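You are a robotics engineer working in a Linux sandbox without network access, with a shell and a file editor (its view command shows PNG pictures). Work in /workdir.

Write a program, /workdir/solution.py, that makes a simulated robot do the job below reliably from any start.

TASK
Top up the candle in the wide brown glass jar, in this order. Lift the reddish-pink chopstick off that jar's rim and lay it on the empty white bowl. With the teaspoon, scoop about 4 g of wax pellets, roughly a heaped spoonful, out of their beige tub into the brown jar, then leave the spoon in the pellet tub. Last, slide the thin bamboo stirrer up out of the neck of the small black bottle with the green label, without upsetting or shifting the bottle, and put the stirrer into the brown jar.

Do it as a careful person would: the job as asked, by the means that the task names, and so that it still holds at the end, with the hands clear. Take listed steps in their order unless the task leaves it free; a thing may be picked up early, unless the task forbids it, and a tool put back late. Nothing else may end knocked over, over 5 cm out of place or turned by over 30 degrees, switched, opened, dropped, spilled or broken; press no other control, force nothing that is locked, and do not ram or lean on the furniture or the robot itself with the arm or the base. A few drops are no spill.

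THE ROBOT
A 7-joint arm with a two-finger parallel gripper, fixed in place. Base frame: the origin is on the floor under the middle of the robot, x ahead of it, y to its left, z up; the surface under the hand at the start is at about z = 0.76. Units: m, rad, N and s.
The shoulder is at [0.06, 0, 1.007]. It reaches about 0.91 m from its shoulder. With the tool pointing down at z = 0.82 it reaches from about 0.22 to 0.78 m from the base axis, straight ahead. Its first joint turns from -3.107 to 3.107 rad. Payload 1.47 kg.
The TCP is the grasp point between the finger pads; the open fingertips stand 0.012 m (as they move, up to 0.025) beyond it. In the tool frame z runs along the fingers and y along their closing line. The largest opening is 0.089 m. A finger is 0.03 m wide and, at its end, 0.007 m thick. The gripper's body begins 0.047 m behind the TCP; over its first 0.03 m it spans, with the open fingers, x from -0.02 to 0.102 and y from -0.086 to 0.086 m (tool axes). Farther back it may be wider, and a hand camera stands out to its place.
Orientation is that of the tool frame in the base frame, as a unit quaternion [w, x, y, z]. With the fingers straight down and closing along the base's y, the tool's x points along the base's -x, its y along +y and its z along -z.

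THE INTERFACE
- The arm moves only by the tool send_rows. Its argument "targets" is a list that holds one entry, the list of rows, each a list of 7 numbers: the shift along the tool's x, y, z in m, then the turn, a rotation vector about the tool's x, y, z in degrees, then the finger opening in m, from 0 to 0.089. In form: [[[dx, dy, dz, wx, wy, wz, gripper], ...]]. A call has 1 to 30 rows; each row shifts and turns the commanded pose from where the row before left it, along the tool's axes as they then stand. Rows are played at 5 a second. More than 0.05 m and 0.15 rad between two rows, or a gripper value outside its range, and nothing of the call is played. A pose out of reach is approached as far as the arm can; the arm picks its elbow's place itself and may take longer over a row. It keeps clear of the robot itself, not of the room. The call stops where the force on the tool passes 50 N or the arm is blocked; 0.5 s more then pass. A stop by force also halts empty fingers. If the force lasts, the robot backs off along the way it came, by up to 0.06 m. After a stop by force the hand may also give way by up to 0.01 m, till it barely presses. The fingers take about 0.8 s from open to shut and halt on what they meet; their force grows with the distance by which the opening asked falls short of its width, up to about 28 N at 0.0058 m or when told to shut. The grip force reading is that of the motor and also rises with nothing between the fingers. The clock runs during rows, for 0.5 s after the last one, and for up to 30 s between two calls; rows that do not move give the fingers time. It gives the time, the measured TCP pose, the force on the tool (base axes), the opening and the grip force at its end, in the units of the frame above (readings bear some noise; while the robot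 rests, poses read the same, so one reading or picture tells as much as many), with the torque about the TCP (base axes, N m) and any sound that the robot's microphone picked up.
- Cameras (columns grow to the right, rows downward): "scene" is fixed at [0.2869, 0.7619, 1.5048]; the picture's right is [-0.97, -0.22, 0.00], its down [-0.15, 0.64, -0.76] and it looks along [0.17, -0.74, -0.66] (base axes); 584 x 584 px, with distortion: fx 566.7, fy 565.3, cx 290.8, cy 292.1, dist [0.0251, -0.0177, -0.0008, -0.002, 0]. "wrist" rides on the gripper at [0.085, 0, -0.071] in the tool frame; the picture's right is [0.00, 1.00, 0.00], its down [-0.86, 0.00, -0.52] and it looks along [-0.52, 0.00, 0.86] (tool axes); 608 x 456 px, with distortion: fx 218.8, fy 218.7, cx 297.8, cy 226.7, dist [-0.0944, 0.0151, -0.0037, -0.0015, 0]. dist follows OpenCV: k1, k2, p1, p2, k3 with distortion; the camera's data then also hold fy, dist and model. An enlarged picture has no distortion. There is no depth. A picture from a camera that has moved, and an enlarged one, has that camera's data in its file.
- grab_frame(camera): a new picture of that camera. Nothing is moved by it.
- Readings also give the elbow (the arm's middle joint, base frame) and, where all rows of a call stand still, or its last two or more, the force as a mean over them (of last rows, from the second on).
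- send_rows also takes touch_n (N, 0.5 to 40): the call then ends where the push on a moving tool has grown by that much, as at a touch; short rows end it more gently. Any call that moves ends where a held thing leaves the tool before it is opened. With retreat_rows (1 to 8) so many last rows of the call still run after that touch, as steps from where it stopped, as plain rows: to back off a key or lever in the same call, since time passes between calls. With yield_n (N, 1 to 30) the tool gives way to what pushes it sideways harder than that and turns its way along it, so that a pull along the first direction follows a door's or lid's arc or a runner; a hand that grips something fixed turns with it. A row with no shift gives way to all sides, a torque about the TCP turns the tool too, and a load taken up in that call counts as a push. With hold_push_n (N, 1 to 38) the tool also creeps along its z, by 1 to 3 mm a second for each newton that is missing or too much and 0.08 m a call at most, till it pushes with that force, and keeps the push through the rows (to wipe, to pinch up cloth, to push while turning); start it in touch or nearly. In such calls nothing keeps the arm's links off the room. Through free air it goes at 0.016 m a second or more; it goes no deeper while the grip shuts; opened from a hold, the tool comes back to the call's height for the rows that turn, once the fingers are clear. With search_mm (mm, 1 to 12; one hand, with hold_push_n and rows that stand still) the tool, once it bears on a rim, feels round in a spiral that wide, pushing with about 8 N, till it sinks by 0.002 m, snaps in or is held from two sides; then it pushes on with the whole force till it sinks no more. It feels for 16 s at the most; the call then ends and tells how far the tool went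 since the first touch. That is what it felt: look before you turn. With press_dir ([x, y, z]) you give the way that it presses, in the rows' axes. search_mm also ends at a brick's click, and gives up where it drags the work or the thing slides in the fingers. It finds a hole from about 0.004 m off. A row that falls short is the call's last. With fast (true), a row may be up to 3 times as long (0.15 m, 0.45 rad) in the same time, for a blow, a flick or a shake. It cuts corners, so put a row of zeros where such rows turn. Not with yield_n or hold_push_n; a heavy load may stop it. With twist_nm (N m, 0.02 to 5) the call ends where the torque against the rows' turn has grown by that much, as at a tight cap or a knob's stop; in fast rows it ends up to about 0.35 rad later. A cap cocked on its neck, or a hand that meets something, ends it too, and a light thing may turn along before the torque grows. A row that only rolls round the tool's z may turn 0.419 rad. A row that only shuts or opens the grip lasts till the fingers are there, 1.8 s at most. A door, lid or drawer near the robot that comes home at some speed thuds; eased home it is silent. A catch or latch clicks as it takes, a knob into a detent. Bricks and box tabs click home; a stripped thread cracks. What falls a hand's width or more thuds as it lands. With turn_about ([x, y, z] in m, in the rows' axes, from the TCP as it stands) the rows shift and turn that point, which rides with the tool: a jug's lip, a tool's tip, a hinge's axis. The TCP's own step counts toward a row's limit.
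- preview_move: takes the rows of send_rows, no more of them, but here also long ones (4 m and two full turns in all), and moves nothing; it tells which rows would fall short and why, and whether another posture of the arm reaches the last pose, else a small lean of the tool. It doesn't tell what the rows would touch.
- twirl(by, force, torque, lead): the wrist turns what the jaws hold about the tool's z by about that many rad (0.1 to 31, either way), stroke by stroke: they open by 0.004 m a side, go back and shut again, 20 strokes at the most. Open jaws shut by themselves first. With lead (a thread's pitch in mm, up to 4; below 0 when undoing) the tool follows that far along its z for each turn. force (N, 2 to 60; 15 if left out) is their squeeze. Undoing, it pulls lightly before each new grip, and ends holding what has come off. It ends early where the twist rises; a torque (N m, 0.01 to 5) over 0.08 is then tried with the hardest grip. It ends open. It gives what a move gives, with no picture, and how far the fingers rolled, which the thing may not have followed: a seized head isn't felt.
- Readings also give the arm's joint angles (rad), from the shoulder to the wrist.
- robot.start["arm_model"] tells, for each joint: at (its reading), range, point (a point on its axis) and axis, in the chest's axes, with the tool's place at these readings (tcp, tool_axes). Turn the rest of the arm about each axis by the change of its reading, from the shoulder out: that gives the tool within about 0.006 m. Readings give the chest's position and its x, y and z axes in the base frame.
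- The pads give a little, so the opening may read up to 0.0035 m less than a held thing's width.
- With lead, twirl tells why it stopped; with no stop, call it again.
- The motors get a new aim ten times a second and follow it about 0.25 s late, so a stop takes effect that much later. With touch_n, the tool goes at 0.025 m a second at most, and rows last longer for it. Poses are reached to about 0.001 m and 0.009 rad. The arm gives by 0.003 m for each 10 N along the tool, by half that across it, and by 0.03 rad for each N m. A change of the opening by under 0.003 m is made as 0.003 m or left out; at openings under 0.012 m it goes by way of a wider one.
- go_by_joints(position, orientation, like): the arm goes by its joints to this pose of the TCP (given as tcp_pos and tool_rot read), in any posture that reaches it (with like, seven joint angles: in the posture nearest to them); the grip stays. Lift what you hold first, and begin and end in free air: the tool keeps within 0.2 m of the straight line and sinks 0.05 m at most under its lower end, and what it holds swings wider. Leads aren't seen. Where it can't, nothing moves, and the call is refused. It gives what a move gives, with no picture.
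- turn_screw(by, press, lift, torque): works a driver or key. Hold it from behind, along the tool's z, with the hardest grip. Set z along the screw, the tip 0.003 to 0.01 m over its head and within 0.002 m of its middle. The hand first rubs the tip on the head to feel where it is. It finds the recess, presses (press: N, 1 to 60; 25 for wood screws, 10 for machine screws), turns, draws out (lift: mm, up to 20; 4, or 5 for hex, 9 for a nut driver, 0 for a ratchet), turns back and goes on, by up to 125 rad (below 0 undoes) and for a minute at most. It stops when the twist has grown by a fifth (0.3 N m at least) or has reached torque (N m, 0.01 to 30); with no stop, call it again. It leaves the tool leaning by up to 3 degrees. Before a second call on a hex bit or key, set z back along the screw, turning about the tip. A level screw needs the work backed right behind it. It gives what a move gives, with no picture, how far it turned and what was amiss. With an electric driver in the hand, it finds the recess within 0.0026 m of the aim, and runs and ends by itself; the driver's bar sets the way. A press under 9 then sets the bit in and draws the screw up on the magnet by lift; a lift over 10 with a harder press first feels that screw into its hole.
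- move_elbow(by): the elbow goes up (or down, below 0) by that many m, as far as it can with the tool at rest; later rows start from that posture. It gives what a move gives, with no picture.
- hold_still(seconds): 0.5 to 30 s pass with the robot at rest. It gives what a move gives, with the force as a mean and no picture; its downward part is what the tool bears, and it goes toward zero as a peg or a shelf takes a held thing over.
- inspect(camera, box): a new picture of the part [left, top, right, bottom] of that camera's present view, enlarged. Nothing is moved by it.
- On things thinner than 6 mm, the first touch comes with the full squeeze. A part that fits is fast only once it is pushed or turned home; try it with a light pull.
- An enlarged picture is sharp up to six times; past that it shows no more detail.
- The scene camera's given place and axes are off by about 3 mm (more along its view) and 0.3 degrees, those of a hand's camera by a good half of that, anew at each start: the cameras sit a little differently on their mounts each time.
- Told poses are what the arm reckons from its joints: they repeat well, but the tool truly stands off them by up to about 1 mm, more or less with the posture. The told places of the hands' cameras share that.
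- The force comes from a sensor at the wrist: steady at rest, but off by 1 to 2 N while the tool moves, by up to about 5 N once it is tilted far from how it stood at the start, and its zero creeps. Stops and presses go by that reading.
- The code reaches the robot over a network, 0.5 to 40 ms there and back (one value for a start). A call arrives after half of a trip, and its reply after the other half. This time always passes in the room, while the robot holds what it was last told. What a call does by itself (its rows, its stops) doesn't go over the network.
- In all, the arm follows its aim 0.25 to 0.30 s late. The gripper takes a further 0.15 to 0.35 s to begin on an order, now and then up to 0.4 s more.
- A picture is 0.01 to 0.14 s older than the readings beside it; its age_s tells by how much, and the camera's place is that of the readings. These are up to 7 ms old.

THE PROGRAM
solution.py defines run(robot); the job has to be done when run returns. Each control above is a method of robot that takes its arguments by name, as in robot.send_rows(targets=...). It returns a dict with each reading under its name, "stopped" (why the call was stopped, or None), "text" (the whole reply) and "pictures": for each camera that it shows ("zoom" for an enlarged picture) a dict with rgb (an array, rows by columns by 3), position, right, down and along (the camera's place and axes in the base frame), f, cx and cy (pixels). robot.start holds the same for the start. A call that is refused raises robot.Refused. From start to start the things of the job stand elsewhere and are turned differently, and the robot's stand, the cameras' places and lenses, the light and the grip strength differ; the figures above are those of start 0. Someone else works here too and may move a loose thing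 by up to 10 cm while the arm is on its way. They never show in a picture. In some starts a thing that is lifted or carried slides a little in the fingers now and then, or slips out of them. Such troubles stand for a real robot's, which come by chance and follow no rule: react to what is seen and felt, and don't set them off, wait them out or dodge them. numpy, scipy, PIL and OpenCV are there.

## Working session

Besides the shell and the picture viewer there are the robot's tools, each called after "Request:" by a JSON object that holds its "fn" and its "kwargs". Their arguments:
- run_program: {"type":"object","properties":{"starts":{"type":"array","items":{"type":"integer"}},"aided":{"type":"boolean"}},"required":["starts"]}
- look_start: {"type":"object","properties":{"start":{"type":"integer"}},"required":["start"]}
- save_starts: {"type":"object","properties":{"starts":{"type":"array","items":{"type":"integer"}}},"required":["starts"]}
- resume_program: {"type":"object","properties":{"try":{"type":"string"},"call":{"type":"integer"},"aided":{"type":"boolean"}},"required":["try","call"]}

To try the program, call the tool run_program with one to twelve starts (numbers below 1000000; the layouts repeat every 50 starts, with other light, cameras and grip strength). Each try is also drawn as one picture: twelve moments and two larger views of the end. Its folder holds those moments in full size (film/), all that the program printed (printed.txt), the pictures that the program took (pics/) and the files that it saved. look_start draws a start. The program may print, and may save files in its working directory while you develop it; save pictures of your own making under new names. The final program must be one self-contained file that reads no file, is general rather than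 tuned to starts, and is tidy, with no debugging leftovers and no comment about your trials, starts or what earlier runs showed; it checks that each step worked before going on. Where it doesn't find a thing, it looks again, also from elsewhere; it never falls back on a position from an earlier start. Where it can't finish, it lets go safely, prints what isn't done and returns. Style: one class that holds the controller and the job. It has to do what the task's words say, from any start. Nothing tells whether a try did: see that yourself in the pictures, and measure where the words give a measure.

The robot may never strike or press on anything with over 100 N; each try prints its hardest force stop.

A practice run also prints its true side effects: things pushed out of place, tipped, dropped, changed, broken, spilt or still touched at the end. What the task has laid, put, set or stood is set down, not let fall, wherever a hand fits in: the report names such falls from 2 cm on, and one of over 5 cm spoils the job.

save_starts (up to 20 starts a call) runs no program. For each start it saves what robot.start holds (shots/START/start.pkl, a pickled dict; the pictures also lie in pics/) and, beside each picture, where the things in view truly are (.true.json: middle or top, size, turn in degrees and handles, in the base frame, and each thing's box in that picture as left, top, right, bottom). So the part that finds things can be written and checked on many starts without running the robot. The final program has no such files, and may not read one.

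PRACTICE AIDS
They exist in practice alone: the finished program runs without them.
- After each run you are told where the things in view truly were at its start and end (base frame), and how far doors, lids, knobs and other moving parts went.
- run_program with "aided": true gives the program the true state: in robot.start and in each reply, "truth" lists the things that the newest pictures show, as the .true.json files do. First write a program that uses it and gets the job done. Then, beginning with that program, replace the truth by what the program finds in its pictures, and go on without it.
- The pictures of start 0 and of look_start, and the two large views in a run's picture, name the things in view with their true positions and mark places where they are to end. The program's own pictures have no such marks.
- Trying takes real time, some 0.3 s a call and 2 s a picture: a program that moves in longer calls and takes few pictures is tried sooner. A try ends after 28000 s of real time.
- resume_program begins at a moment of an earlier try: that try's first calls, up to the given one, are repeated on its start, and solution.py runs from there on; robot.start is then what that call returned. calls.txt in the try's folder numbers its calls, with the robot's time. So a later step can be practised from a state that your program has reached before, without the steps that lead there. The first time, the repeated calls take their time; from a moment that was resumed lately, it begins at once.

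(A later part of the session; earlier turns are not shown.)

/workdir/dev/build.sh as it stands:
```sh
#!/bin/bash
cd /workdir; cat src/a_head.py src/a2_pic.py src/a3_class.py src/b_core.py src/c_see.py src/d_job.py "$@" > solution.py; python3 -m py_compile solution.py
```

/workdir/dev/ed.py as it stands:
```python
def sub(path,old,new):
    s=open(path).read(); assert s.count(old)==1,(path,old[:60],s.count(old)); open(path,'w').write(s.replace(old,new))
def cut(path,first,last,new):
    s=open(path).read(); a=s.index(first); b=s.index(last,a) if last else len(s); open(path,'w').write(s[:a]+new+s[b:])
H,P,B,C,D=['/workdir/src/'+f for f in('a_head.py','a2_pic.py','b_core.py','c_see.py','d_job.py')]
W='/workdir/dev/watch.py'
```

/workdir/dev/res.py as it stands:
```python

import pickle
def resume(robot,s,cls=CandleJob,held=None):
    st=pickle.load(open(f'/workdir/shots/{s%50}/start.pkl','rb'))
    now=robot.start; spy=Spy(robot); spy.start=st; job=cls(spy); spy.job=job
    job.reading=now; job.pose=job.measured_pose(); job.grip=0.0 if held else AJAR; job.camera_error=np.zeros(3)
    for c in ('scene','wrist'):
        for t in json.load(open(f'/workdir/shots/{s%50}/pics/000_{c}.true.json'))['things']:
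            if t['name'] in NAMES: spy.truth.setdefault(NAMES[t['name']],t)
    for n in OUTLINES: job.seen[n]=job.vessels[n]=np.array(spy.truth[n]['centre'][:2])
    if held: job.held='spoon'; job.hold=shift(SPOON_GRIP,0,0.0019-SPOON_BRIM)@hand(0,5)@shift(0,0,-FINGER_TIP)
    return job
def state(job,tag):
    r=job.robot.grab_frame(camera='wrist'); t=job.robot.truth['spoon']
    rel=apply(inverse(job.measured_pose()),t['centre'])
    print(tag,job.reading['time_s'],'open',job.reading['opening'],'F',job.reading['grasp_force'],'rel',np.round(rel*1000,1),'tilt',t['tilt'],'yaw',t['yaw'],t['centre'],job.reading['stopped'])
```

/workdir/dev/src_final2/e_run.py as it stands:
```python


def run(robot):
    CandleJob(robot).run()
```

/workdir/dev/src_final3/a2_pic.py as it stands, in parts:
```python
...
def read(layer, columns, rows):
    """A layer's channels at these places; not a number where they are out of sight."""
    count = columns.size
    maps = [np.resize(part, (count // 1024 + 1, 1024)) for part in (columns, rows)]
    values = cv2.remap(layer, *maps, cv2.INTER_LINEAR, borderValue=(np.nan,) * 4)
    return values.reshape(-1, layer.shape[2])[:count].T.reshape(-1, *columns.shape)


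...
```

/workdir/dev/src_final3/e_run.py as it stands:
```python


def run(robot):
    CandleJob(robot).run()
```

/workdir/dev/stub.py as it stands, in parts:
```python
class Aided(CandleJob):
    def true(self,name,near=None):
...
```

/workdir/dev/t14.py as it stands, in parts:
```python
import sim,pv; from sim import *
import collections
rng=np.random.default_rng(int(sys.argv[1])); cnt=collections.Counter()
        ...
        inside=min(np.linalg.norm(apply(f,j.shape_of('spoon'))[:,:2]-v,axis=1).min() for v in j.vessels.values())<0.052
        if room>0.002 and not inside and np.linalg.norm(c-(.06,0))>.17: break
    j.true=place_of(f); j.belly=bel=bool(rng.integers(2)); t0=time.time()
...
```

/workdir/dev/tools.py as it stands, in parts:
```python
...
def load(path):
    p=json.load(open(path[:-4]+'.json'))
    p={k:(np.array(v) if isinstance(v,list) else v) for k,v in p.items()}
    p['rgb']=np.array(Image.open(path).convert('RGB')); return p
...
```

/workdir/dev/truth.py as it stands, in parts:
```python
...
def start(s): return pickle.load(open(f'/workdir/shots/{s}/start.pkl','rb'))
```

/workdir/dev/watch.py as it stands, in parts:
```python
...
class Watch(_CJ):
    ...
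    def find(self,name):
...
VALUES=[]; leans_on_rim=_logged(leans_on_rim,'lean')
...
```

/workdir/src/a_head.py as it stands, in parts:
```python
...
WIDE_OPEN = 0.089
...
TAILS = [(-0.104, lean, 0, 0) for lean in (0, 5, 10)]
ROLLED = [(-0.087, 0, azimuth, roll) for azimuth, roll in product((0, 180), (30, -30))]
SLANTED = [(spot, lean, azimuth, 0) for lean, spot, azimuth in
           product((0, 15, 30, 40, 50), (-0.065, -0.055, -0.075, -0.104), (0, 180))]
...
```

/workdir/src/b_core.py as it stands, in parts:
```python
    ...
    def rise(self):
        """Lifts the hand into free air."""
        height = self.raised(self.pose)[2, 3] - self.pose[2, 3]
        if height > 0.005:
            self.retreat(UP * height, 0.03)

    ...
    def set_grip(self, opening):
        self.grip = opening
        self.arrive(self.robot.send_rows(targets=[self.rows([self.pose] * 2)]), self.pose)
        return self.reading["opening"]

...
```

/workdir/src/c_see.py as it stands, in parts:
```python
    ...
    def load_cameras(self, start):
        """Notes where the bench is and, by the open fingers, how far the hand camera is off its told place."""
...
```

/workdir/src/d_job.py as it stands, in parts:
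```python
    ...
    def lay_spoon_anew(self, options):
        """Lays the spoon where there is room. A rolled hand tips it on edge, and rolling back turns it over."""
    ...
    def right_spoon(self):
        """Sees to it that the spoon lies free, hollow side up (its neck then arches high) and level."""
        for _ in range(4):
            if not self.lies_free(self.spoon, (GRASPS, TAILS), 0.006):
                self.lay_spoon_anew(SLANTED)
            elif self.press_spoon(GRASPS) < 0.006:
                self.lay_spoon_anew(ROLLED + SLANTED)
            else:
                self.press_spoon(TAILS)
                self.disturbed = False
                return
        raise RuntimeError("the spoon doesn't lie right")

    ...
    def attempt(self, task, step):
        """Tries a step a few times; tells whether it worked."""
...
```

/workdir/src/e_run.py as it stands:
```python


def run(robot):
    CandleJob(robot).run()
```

```bash
cd /workdir/dev; sed -i 's/if ok!=.ok. or time.time()-t0>8:/if ok!="ok" or time.time()-t0>8 or len(sys.argv)>3:/; s/if room>0.002 and/if 0.002<room<float(os.environ.get("ROOM",9)) and/; s/^import collections/import collections,os/' t14.py
(ROOM=0.03 OMP_NUM_THREADS=1 timeout 550 python3 t14.py 3 25 v > o1.txt 2>&1 &  ROOM=0.03 OMP_NUM_THREADS=1 timeout 550 python3 t14.py 4 150 > o2.txt 2>&1; wait); cut -c1-170 o1.txt o2.txt
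```

```text
40 room 0.020 r 0.42 belly True t0 the spoon can't be reached 
41 room 0.027 r 0.29 belly False t0 ok  (-0.104, 0, 0, 0) sp:low0/9 (-0.052, 5, 0, 0) sp:low47/0
13 room 0.011 r 0.50 belly False t0 ok  (-0.052, 15, 0, 0) sp:low36/0
46 room 0.003 r 0.40 belly False t0 ok  (-0.052, 5, 0, 0) sp:low2/0
26 room 0.021 r 0.54 belly False t1 ok  (-0.055, 30, 180, 0) sp:low0/1 (-0.052, 5, 0, 0) sp:low215/0
0 room 0.011 r 0.31 belly False t0 ok  (-0.052, 5, 0, 0) sp:low3/0
38 room 0.004 r 0.57 belly True t0 the spoon can't be reached 
30 room 0.012 r 0.43 belly False t0 ok  (-0.104, 0, 0, 0) sp:low90/9 (-0.052, 5, 0, 0) sp:low36/0
0 room 0.012 r 0.34 belly False t0 ok  (-0.104, 15, 0, 0) sp:low0/1 (-0.052, 5, 0, 0) sp:low58/0
31 room 0.015 r 0.38 belly False t0 the spoon can't be reached 
14 room 0.011 r 0.39 belly True t1 ok  (-0.087, 0, 0, 30) sp:AIR76/7 (-0.052, 5, 0, 0) sp:low16/0
45 room 0.013 r 0.50 belly True t1 ok  (-0.104, 0, 0, 0) sp:low0/1 (-0.087, 0, 0, 30) sp:AIR139/8 (-0.052, 5, 0, 0) sp:low13/0
25 room 0.021 r 0.63 belly True t1 ok  (-0.055, 0, 0, 0) sp:low60/1 (-0.087, 0, 0, -30) sp:low139/5 (-0.052, 5, 0, 0) sp:low13/0
27 room 0.028 r 0.30 belly True t1 ok  (-0.055, 30, 180, 0) sp:AIR0/1 (-0.087, 0, 0, 30) sp:AIR76/1 (-0.052, 5, 0, 0) sp:low74/0
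8 room 0.013 r 0.30 belly False t0 ok  (-0.052, 5, 0, 0) sp:low35/0
32 room 0.028 r 0.44 belly True t1 ok  (-0.055, 30, 180, 0) sp:low60/1 (-0.087, 0, 0, 30) sp:low114/1 (-0.052, 5, 0, 0) sp:low16/0
4 room 0.030 r 0.51 belly True t1 ok  (-0.065, 0, 0, 0) sp:low240/6 (-0.087, 0, 0, 30) sp:low114/1 (-0.052, 5, 0, 0) sp:low43/0
36 room 0.008 r 0.32 belly True t1 ok  (-0.055, 15, 180, 0) sp:low30/1 (-0.087, 0, 0, 30) sp:AIR92/1 (-0.052, 5, 0, 0) sp:AIR211/0
9 room 0.014 r 0.42 belly True t1 ok  (-0.087, 0, 0, -30) sp:AIR70/1 sp:AIR76/0 (-0.052, 5, 0, 0) sp:low68/0
37 room 0.020 r 0.50 belly False t0 ok  (-0.075, 0, 0, 0) sp:low0/1 (-0.052, 5, 0, 0) sp:low6/0
18 room 0.009 r 0.49 belly True t1 ok  (-0.065, 0, 0, 0) sp:low60/1 (-0.087, 0, 0, 30) sp:low221/7 (-0.052, 5, 0, 0) sp:low21/0
4 room 0.018 r 0.51 belly False t0 ok  (-0.065, 0, 0, 0) sp:low60/1 (-0.052, 5, 0, 0) sp:low8/0
18 room 0.027 r 0.52 belly False t0 ok  (-0.052, 5, 0, 0) sp:low38/0
0 room 0.018 r 0.31 belly True t1 ok  (-0.065, 15, 180, 0) sp:low270/9 (-0.087, 0, 0, 30) sp:low70/1 (-0.052, 5, 0, 0) sp:low76/0
11 room 0.017 r 0.29 belly True t1 ok  (-0.087, 0, 0, 30) sp:AIR76/1 (-0.052, 5, 0, 0) sp:low39/0
Counter({'ok': 22, "the spoon can't be reached": 3})
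9 room 0.017 r 0.30 belly False t0 the spoon can't be reached 
48 room 0.002 r 0.37 belly False t0 the spoon can't be reached 
25 room 0.014 r 0.47 belly True t0 the spoon can't be reached 
47 room 0.006 r 0.42 belly False t0 the spoon can't be reached 
26 room 0.005 r 0.57 belly True t0 the spoon can't be reached 
15 room 0.027 r 0.40 belly False t0 the spoon can't be reached 
25 room 0.002 r 0.51 belly False t0 the spoon can't be reached 
2 room 0.007 r 0.47 belly True t0 the spoon can't be reached 
5 room 0.005 r 0.54 belly False t0 the spoon can't be reached 
13 room 0.007 r 0.51 belly False t0 the spoon can't be reached 
26 room 0.009 r 0.68 belly False t0 the spoon can't be reached 
35 room 0.003 r 0.55 belly False t0 the spoon can't be reached 
49 room 0.013 r 0.51 belly True t0 the spoon can't be reached 
14 room 0.005 r 0.39 belly True t0 there is no way to take the spoon on  (-0.055, 0, 0, 0)
49 room 0.011 r 0.47 belly True t0 the spoon can't be reached 
11 room 0.027 r 0.41 belly False t0 the spoon can't be reached 
6 room 0.006 r 0.39 belly True t0 the spoon can't be reached 
49 room 0.005 r 0.48 belly True t0 the spoon can't be reached 
32 room 0.010 r 0.36 belly False t0 the spoon can't be reached 
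29 room 0.024 r 0.69 belly False t0 the spoon can't be reached 
7 room 0.021 r 0.50 belly False t0 the spoon can't be reached 
4 room 0.008 r 0.40 belly False t0 the spoon can't be reached 
49 room 0.019 r 0.50 belly True t0 the spoon can't be reached 
38 room 0.013 r 0.50 belly True t0 the spoon can't be reached 
10 room 0.012 r 0.46 belly False t0 the spoon can't be reached 
Counter({'ok': 125, "the spoon can't be reached": 24, 'there is no way to take the spoon on': 1})
```

```bash
cd /workdir; python3 - <<'E'
exec(open('dev/ed.py').read())
sub(D,"self.lay_spoon_anew(SLANTED)","self.lay_spoon_anew(SLANTED + ROLLED)")
sub(H,"ROLLED = [(-0.087, 0, azimuth, roll) for azimuth, roll in product((0, 180), (30, -30))]","ROLLED = [(spot, 0, azimuth, roll) for spot, azimuth, roll in product((-0.087, -0.104), (0, 180), (30, -30))]")
E
cd dev; (ROOM=0.03 OMP_NUM_THREADS=1 timeout 550 python3 t14.py 3 150 > o1.txt 2>&1 &  ROOM=0.03 OMP_NUM_THREADS=1 timeout 550 python3 t14.py 4 150 > o2.txt 2>&1; wait); tail -n 1 o1.txt; cut -c1-150 o2.txt
```

```text
Counter({'ok': 134, "the spoon can't be reached": 16})
9 room 0.017 r 0.30 belly False t0 the spoon can't be reached 
48 room 0.002 r 0.37 belly False t0 the spoon can't be reached 
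25 room 0.014 r 0.47 belly True t0 the spoon can't be reached 
47 room 0.006 r 0.42 belly False t0 the spoon can't be reached 
26 room 0.005 r 0.57 belly True t0 the spoon can't be reached 
25 room 0.002 r 0.51 belly False t0 the spoon can't be reached 
2 room 0.007 r 0.47 belly True t0 the spoon can't be reached 
5 room 0.005 r 0.54 belly False t0 the spoon can't be reached 
13 room 0.007 r 0.51 belly False t0 the spoon can't be reached 
26 room 0.009 r 0.68 belly False t0 the spoon can't be reached 
35 room 0.003 r 0.55 belly False t0 the spoon can't be reached 
49 room 0.013 r 0.51 belly True t0 the spoon can't be reached 
14 room 0.005 r 0.39 belly True t0 there is no way to take the spoon on  (-0.055, 0, 0, 0)
49 room 0.011 r 0.47 belly True t0 the spoon can't be reached 
6 room 0.006 r 0.39 belly True t0 the spoon can't be reached 
49 room 0.005 r 0.48 belly True t0 the spoon can't be reached 
32 room 0.010 r 0.36 belly False t0 the spoon can't be reached 
29 room 0.024 r 0.69 belly False t0 the spoon can't be reached 
4 room 0.008 r 0.40 belly False t0 the spoon can't be reached 
49 room 0.019 r 0.50 belly True t0 the spoon can't be reached 
38 room 0.013 r 0.50 belly True t0 the spoon can't be reached 
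10 room 0.012 r 0.46 belly False t0 the spoon can't be reached 
Counter({'ok': 128, "the spoon can't be reached": 21, 'there is no way to take the spoon on': 1})
```

```bash
cd /workdir; cat > dev/x12.py <<'E'
def run(robot):
    q=np.array(robot.start['tcp_pos']); import glob
    spy0=robot.grab_frame(camera='scene'); c=np.array(spy0['pictures']['scene']['position'])
    s=min(range(50),key=lambda s: sum(np.linalg.norm(np.subtract(t['centre'],u['centre'])) for t in spy0['truth'] for u in json.load(open(f'/workdir/shots/{s}/pics/000_scene.true.json'))['things'] if t['name']==u['name'] and 'jar' in t['name']+'' or t['name']==u['name']=='weighing bowl') or 9)
    print('layout',s); job=resume(robot,s,Watch); job.spoon_places.append(np.array(job.robot.truth['spoon']['centre'][:2]))
    job.rise(); job.set_grip(WIDE_OPEN)
    job.load_cameras({'pictures':{'scene':spy0['pictures']['scene'],'wrist':job.robot.grab_frame(camera='wrist')['pictures']['wrist']}})
    for t in spy0['truth']:
        if t['name']=='teaspoon': job.seen['spoon']=np.array(t['centre'][:2])
    job.seen['chopstick']=job.vessels['bowl']; job.find('chopstick'); job.disturbed=True
    print(job.attempt('pellets',job.add_pellets) and job.attempt('leave',job.leave_spoon),*VALUES,'calls',job.robot.n)
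E
dev/build.sh dev/aided.py dev/watch.py dev/res.py dev/x12.py; ls runs | grep 028_ | head -12
```

```text
028_start3003
028_start3006
028_start3020
028_start3021
028_start3028
028_start3030
028_start3032
028_start3033
028_start3036
028_start3039
028_start3046
028_start3048
```

Request:
{"fn": "resume_program", "kwargs": {"try": "028_start3028", "call": 78, "aided": true}}

```text
start 3028: the program ran to its end; ended at 278 s after 103 calls; force stops 0; side effects: none; picture: runs/033_start3028/film.png
truly, at the start (base frame, m): rosewood chopstick middle [0.602, -0.334, 0.843], turned 77.0 degrees; weighing bowl middle [0.583, -0.518, 0.788], turned -77.0 degrees; teaspoon middle [0.246, -0.101, 0.767], turned -111.0 degrees; wax pellet tub middle [0.386, -0.117, 0.804], turned -53.0 degrees; amber candle jar middle [0.609, -0.357, 0.817], turned -90.0 degrees; bamboo stirrer middle [0.762, -0.136, 0.838], turned 78.0 degrees; oil bottle middle [0.763, -0.13, 0.79], turned -102.0 degrees; lighter key middle [0.525, 0.212, 0.78], slid to -0.0 (shut 0.0, open 0.004); candle lighter middle [0.525, 0.187, 0.769], turned -90.0 degrees
truly, at the end (base frame, m): rosewood chopstick middle [0.573, -0.519, 0.82], turned 180.0 degrees; weighing bowl middle [0.583, -0.518, 0.788], turned -77.0 degrees; teaspoon middle [0.37, -0.107, 0.839], turned -29.0 degrees; wax pellet tub middle [0.389, -0.116, 0.804], turned -53.0 degrees; amber candle jar middle [0.609, -0.357, 0.817], turned -90.0 degrees; bamboo stirrer middle [0.762, -0.136, 0.838], turned 78.0 degrees; oil bottle middle [0.763, -0.13, 0.79], turned -102.0 degrees; rose petal middle [0.529, -0.246, 0.763], turned 8.0 degrees; rose petal middle [0.544, -0.232, 0.763], turned 6.0 degrees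; rose petal middle [0.562, -0.251, 0.763], turned 11.0 degrees; rose petal middle [0.571, -0.245, 0.763], turned -80.0 degrees; rose petal middle [0.624, -0.159, 0.763], turned -102.0 degrees; rose petal middle [0.587, -0.252, 0.763], turned -57.0 degrees; star anise middle [0.644, -0.141, 0.765], turned -102.0 degrees; star anise middle [0.654, -0.157, 0.768], turned -59.0 degrees; star anise middle [0.657, -0.132, 0.765], turned -106.0 degrees
truly, parts that move: lighter key slides from 0 (shut) to 4 (open) mm: -0 at the start, -0 to -0 on the way, -0 at the end
layout 12
   [23] grip (-0.055, 40, 180, 0) opening 0.006
   [30] laid down [ 0.42 -0.26]
   [42] press u=-0.052 height 9.5 truth tilt 13
   [52] press u=-0.104 height 3.1 truth tilt 3
   [87] ferry by free air True
   [88] slid [2.50e-03 7.25e+00]
True h0.55 h0.65 g5.18 h0.65 h0.62 lean0.83 calls 102
```

Request:
{"fn": "resume_program", "kwargs": {"try": "028_start3020", "call": 112, "aided": true}}

```text
start 3020: the program ran to its end; ended at 392 s after 150 calls; force stops 0; side effects: none; picture: runs/034_start3020/film.png
truly, at the start (base frame, m): rosewood chopstick middle [0.473, -0.45, 0.843], turned 33.0 degrees; weighing bowl middle [0.422, -0.689, 0.788], turned -92.0 degrees; teaspoon middle [0.504, 0.019, 0.767], turned -127.0 degrees; wax pellet tub middle [0.178, -0.337, 0.804], turned -79.0 degrees; amber candle jar middle [0.461, -0.471, 0.817], turned -135.0 degrees; bamboo stirrer middle [0.726, -0.422, 0.838], turned 33.0 degrees; oil bottle middle [0.731, -0.419, 0.79], turned -147.0 degrees
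truly, at the end (base frame, m): rosewood chopstick middle [0.411, -0.678, 0.82], turned 135.0 degrees; weighing bowl middle [0.422, -0.688, 0.788], turned -92.0 degrees; teaspoon middle [0.164, -0.32, 0.839], turned -46.0 degrees; wax pellet tub middle [0.178, -0.337, 0.804], turned -79.0 degrees; amber candle jar middle [0.461, -0.471, 0.817], turned -135.0 degrees; bamboo stirrer middle [0.726, -0.422, 0.838], turned 33.0 degrees; oil bottle middle [0.731, -0.419, 0.79], turned -147.0 degrees; rose petal middle [0.483, -0.336, 0.763], turned -37.0 degrees; rose petal middle [0.503, -0.337, 0.763], turned -39.0 degrees; rose petal middle [0.499, -0.37, 0.763], turned -164.0 degrees; rose petal middle [0.503, -0.362, 0.763], turned -34.0 degrees; rose petal middle [0.51, -0.349, 0.762], turned 145.0 degrees; rose petal middle [0.515, -0.354, 0.762], turned -99.0 degrees; rose petal middle [0.513, -0.365, 0.763], turned -125.0 degrees
layout 20
   [23] press u=-0.052 height 2.9 truth tilt 176
   [33] grip (-0.087, 0, 0, 30) opening 0.0028
   [40] laid down [ 0.5   -0.141]
   [52] press u=-0.052 height 9.2 truth tilt 5
   [62] press u=-0.104 height 3.2 truth tilt 0
   [69] MOVED spoon [0.483, -0.161, 0.767] 68.0 -> [0.561, -0.11, 0.767] 67.0 tilt 13 tcp [0.479, -0.1683, 0.8036]
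Trying to pellets: the spoon was moved.
   [92] press u=-0.052 height 9.1 truth tilt 13
   [102] press u=-0.104 height 3.1 truth tilt 0
   [137] ferry by free air True
True h0.55 h0.56 g4.29 h0.53 lean0.77 calls 149
```

Request:
{"fn": "resume_program", "kwargs": {"try": "028_start3021", "call": 135, "aided": true}}

```text
start 3021: the program ran to its end; ended at 448 s after 170 calls; force stops 0; side effects: none; picture: runs/035_start3021/film.png
truly, at the start (base frame, m): rosewood chopstick middle [0.652, -0.184, 0.843], turned 77.0 degrees; weighing bowl middle [0.709, -0.389, 0.788], turned -57.0 degrees; teaspoon middle [0.41, 0.164, 0.767], turned -53.0 degrees; wax pellet tub middle [0.351, -0.246, 0.804], turned -117.0 degrees; amber candle jar middle [0.659, -0.207, 0.817], turned -90.0 degrees; bamboo stirrer middle [0.812, 0.014, 0.838], turned 78.0 degrees; oil bottle middle [0.813, 0.02, 0.79], turned -102.0 degrees; lighter key middle [0.575, 0.362, 0.78], slid to -0.0 (shut 0.0, open 0.004); candle lighter middle [0.575, 0.337, 0.769], turned -90.0 degrees; wicked jar middle [0.69, 0.34, 0.816], turned -90.0 degrees; rose candle middle [0.755, 0.168, 0.801], turned -82.0 degrees; kitchen scale tare button middle [0.644, 0.46, 0.779], slid to -0.0 (shut 0.0, open 0.002)
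truly, at the end (base frame, m): rosewood chopstick middle [0.696, -0.392, 0.82], turned -165.0 degrees; weighing bowl middle [0.709, -0.389, 0.788], turned -57.0 degrees; teaspoon middle [0.333, -0.237, 0.839], turned -29.0 degrees; wax pellet tub middle [0.352, -0.249, 0.804], turned -116.0 degrees; amber candle jar middle [0.659, -0.207, 0.817], turned -90.0 degrees; bamboo stirrer middle [0.812, 0.014, 0.838], turned 78.0 degrees; oil bottle middle [0.813, 0.02, 0.79], turned -102.0 degrees; rose petal middle [0.579, -0.096, 0.763], turned 8.0 degrees; rose petal middle [0.594, -0.083, 0.763], turned 6.0 degrees; rose petal middle [0.612, -0.101, 0.763], turned 11.0 degrees; rose petal middle [0.614, -0.109, 0.763], turned -119.0 degrees; rose petal middle [0.607, -0.086, 0.762], turned -170.0 degrees; rose petal middle [0.615, -0.087, 0.762], turned -54.0 degrees; rose petal middle [0.621, -0.096, 0.763], turned -80.0 degrees; rose petal middle [0.637, -0.102, 0.763], turned -57.0 degrees
truly, parts that move: lighter key slides from 0 (shut) to 4 (open) mm: -0 at the start, -0 to -0 on the way, -0 at the end; kitchen scale tare button slides from 0 (shut) to 2 (open) mm: -0 at the start, -0 to -0 on the way, -0 at the end
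layout 47
   [25] press u=-0.052 height 2.8 truth tilt 176
   [35] grip (-0.087, 0, 0, 30) opening 0.0027
   [40] ferry by free air True
   [44] laid down [ 0.42  -0.039]
   [58] press u=-0.052 height 9.2 truth tilt 18
   [68] press u=-0.104 height 3.5 truth tilt 0
   [85] stopped: stopped in row 8: the held thing left the tool; the commanded pose is now the measured one
Trying to pellets: the spoon slipped out of the fingers.
   [105] press u=-0.052 height 9.3 truth tilt 0
   [115] press u=-0.104 height 3.2 truth tilt 0
   [133] slid [2.500e-03 9.875e+00]
   [152] ferry by free air True
   [153] slid [2.70e-03 6.75e+00]
True h0.63 h0.65 h0.66 h0.64 g4.78 h0.65 h0.65 lean0.51 calls 169
```

```bash
cd /workdir; ls runs | tail -4; wc -l src/*; grep -n "def right_spoon\|def ferry\|def low_way" src/*
```

```text
032_start3020
033_start3028
034_start3020
035_start3021
  338 src/a2_pic.py
    5 src/a3_class.py
  172 src/a_head.py
  376 src/b_core.py
  225 src/c_see.py
  409 src/d_job.py
    4 src/e_run.py
 1529 total
src/b_core.py:187:    def low_way(self, goal):
src/b_core.py:328:    def ferry(self, poses):
src/d_job.py:157:    def right_spoon(self):
```

View /workdir/runs/035_start3021/film.png

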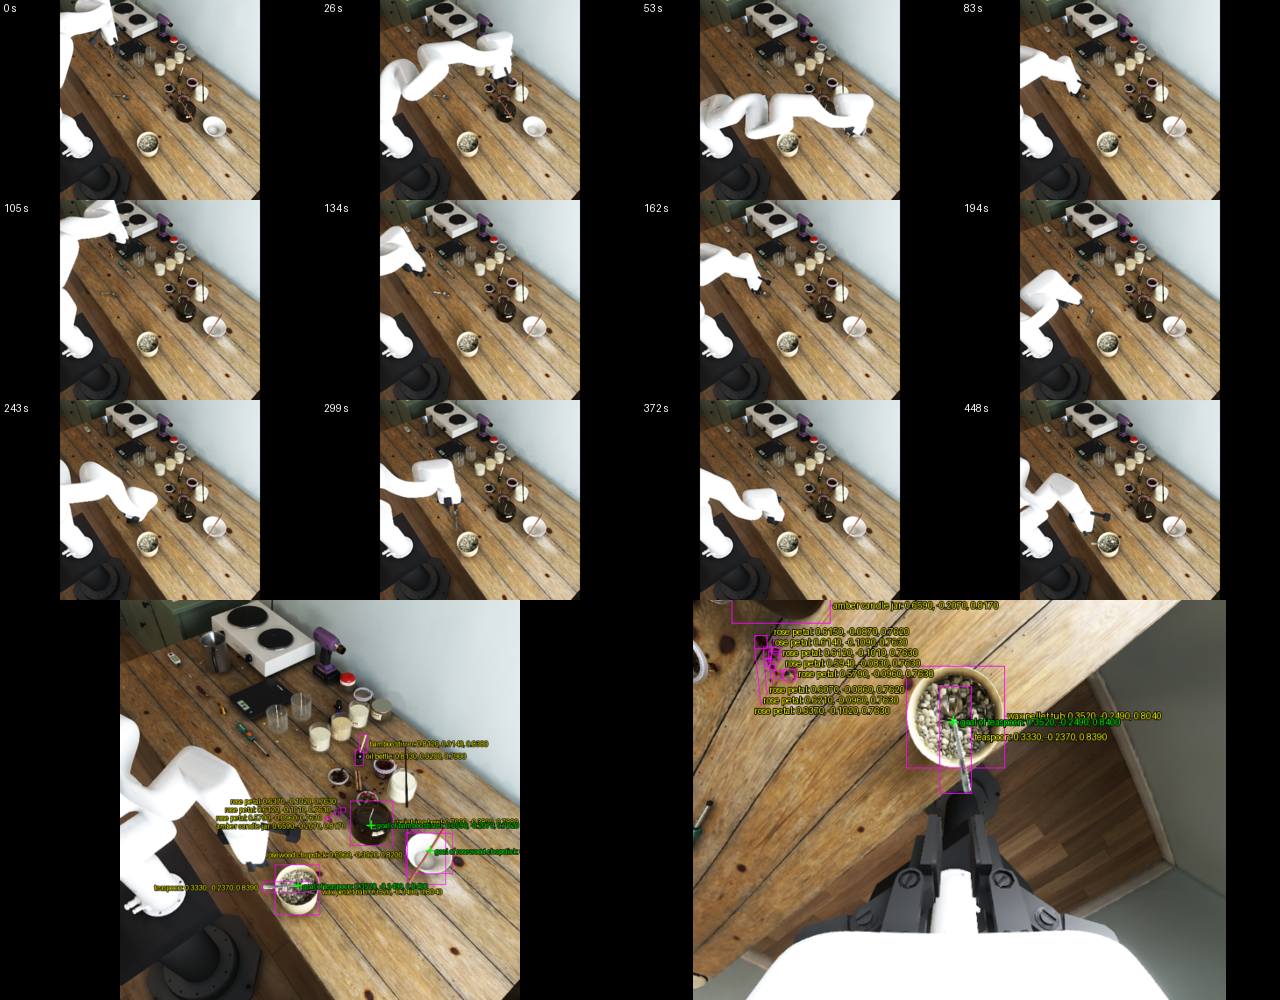

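```bash
cd /workdir; dev/build.sh src/e_run.py; python3 dev/lint.py; cp solution.py dev/final_4.py; rm -rf dev/src_final4; cp -r src dev/src_final4; grep -n "open(\|truth\|pickle\|imwrite" solution.py
```

```text
unused ['__init__']
never read set() undefined attr set()
undefined set()
lines 1530 long [] trailing []
blank [] [86, 174]
```

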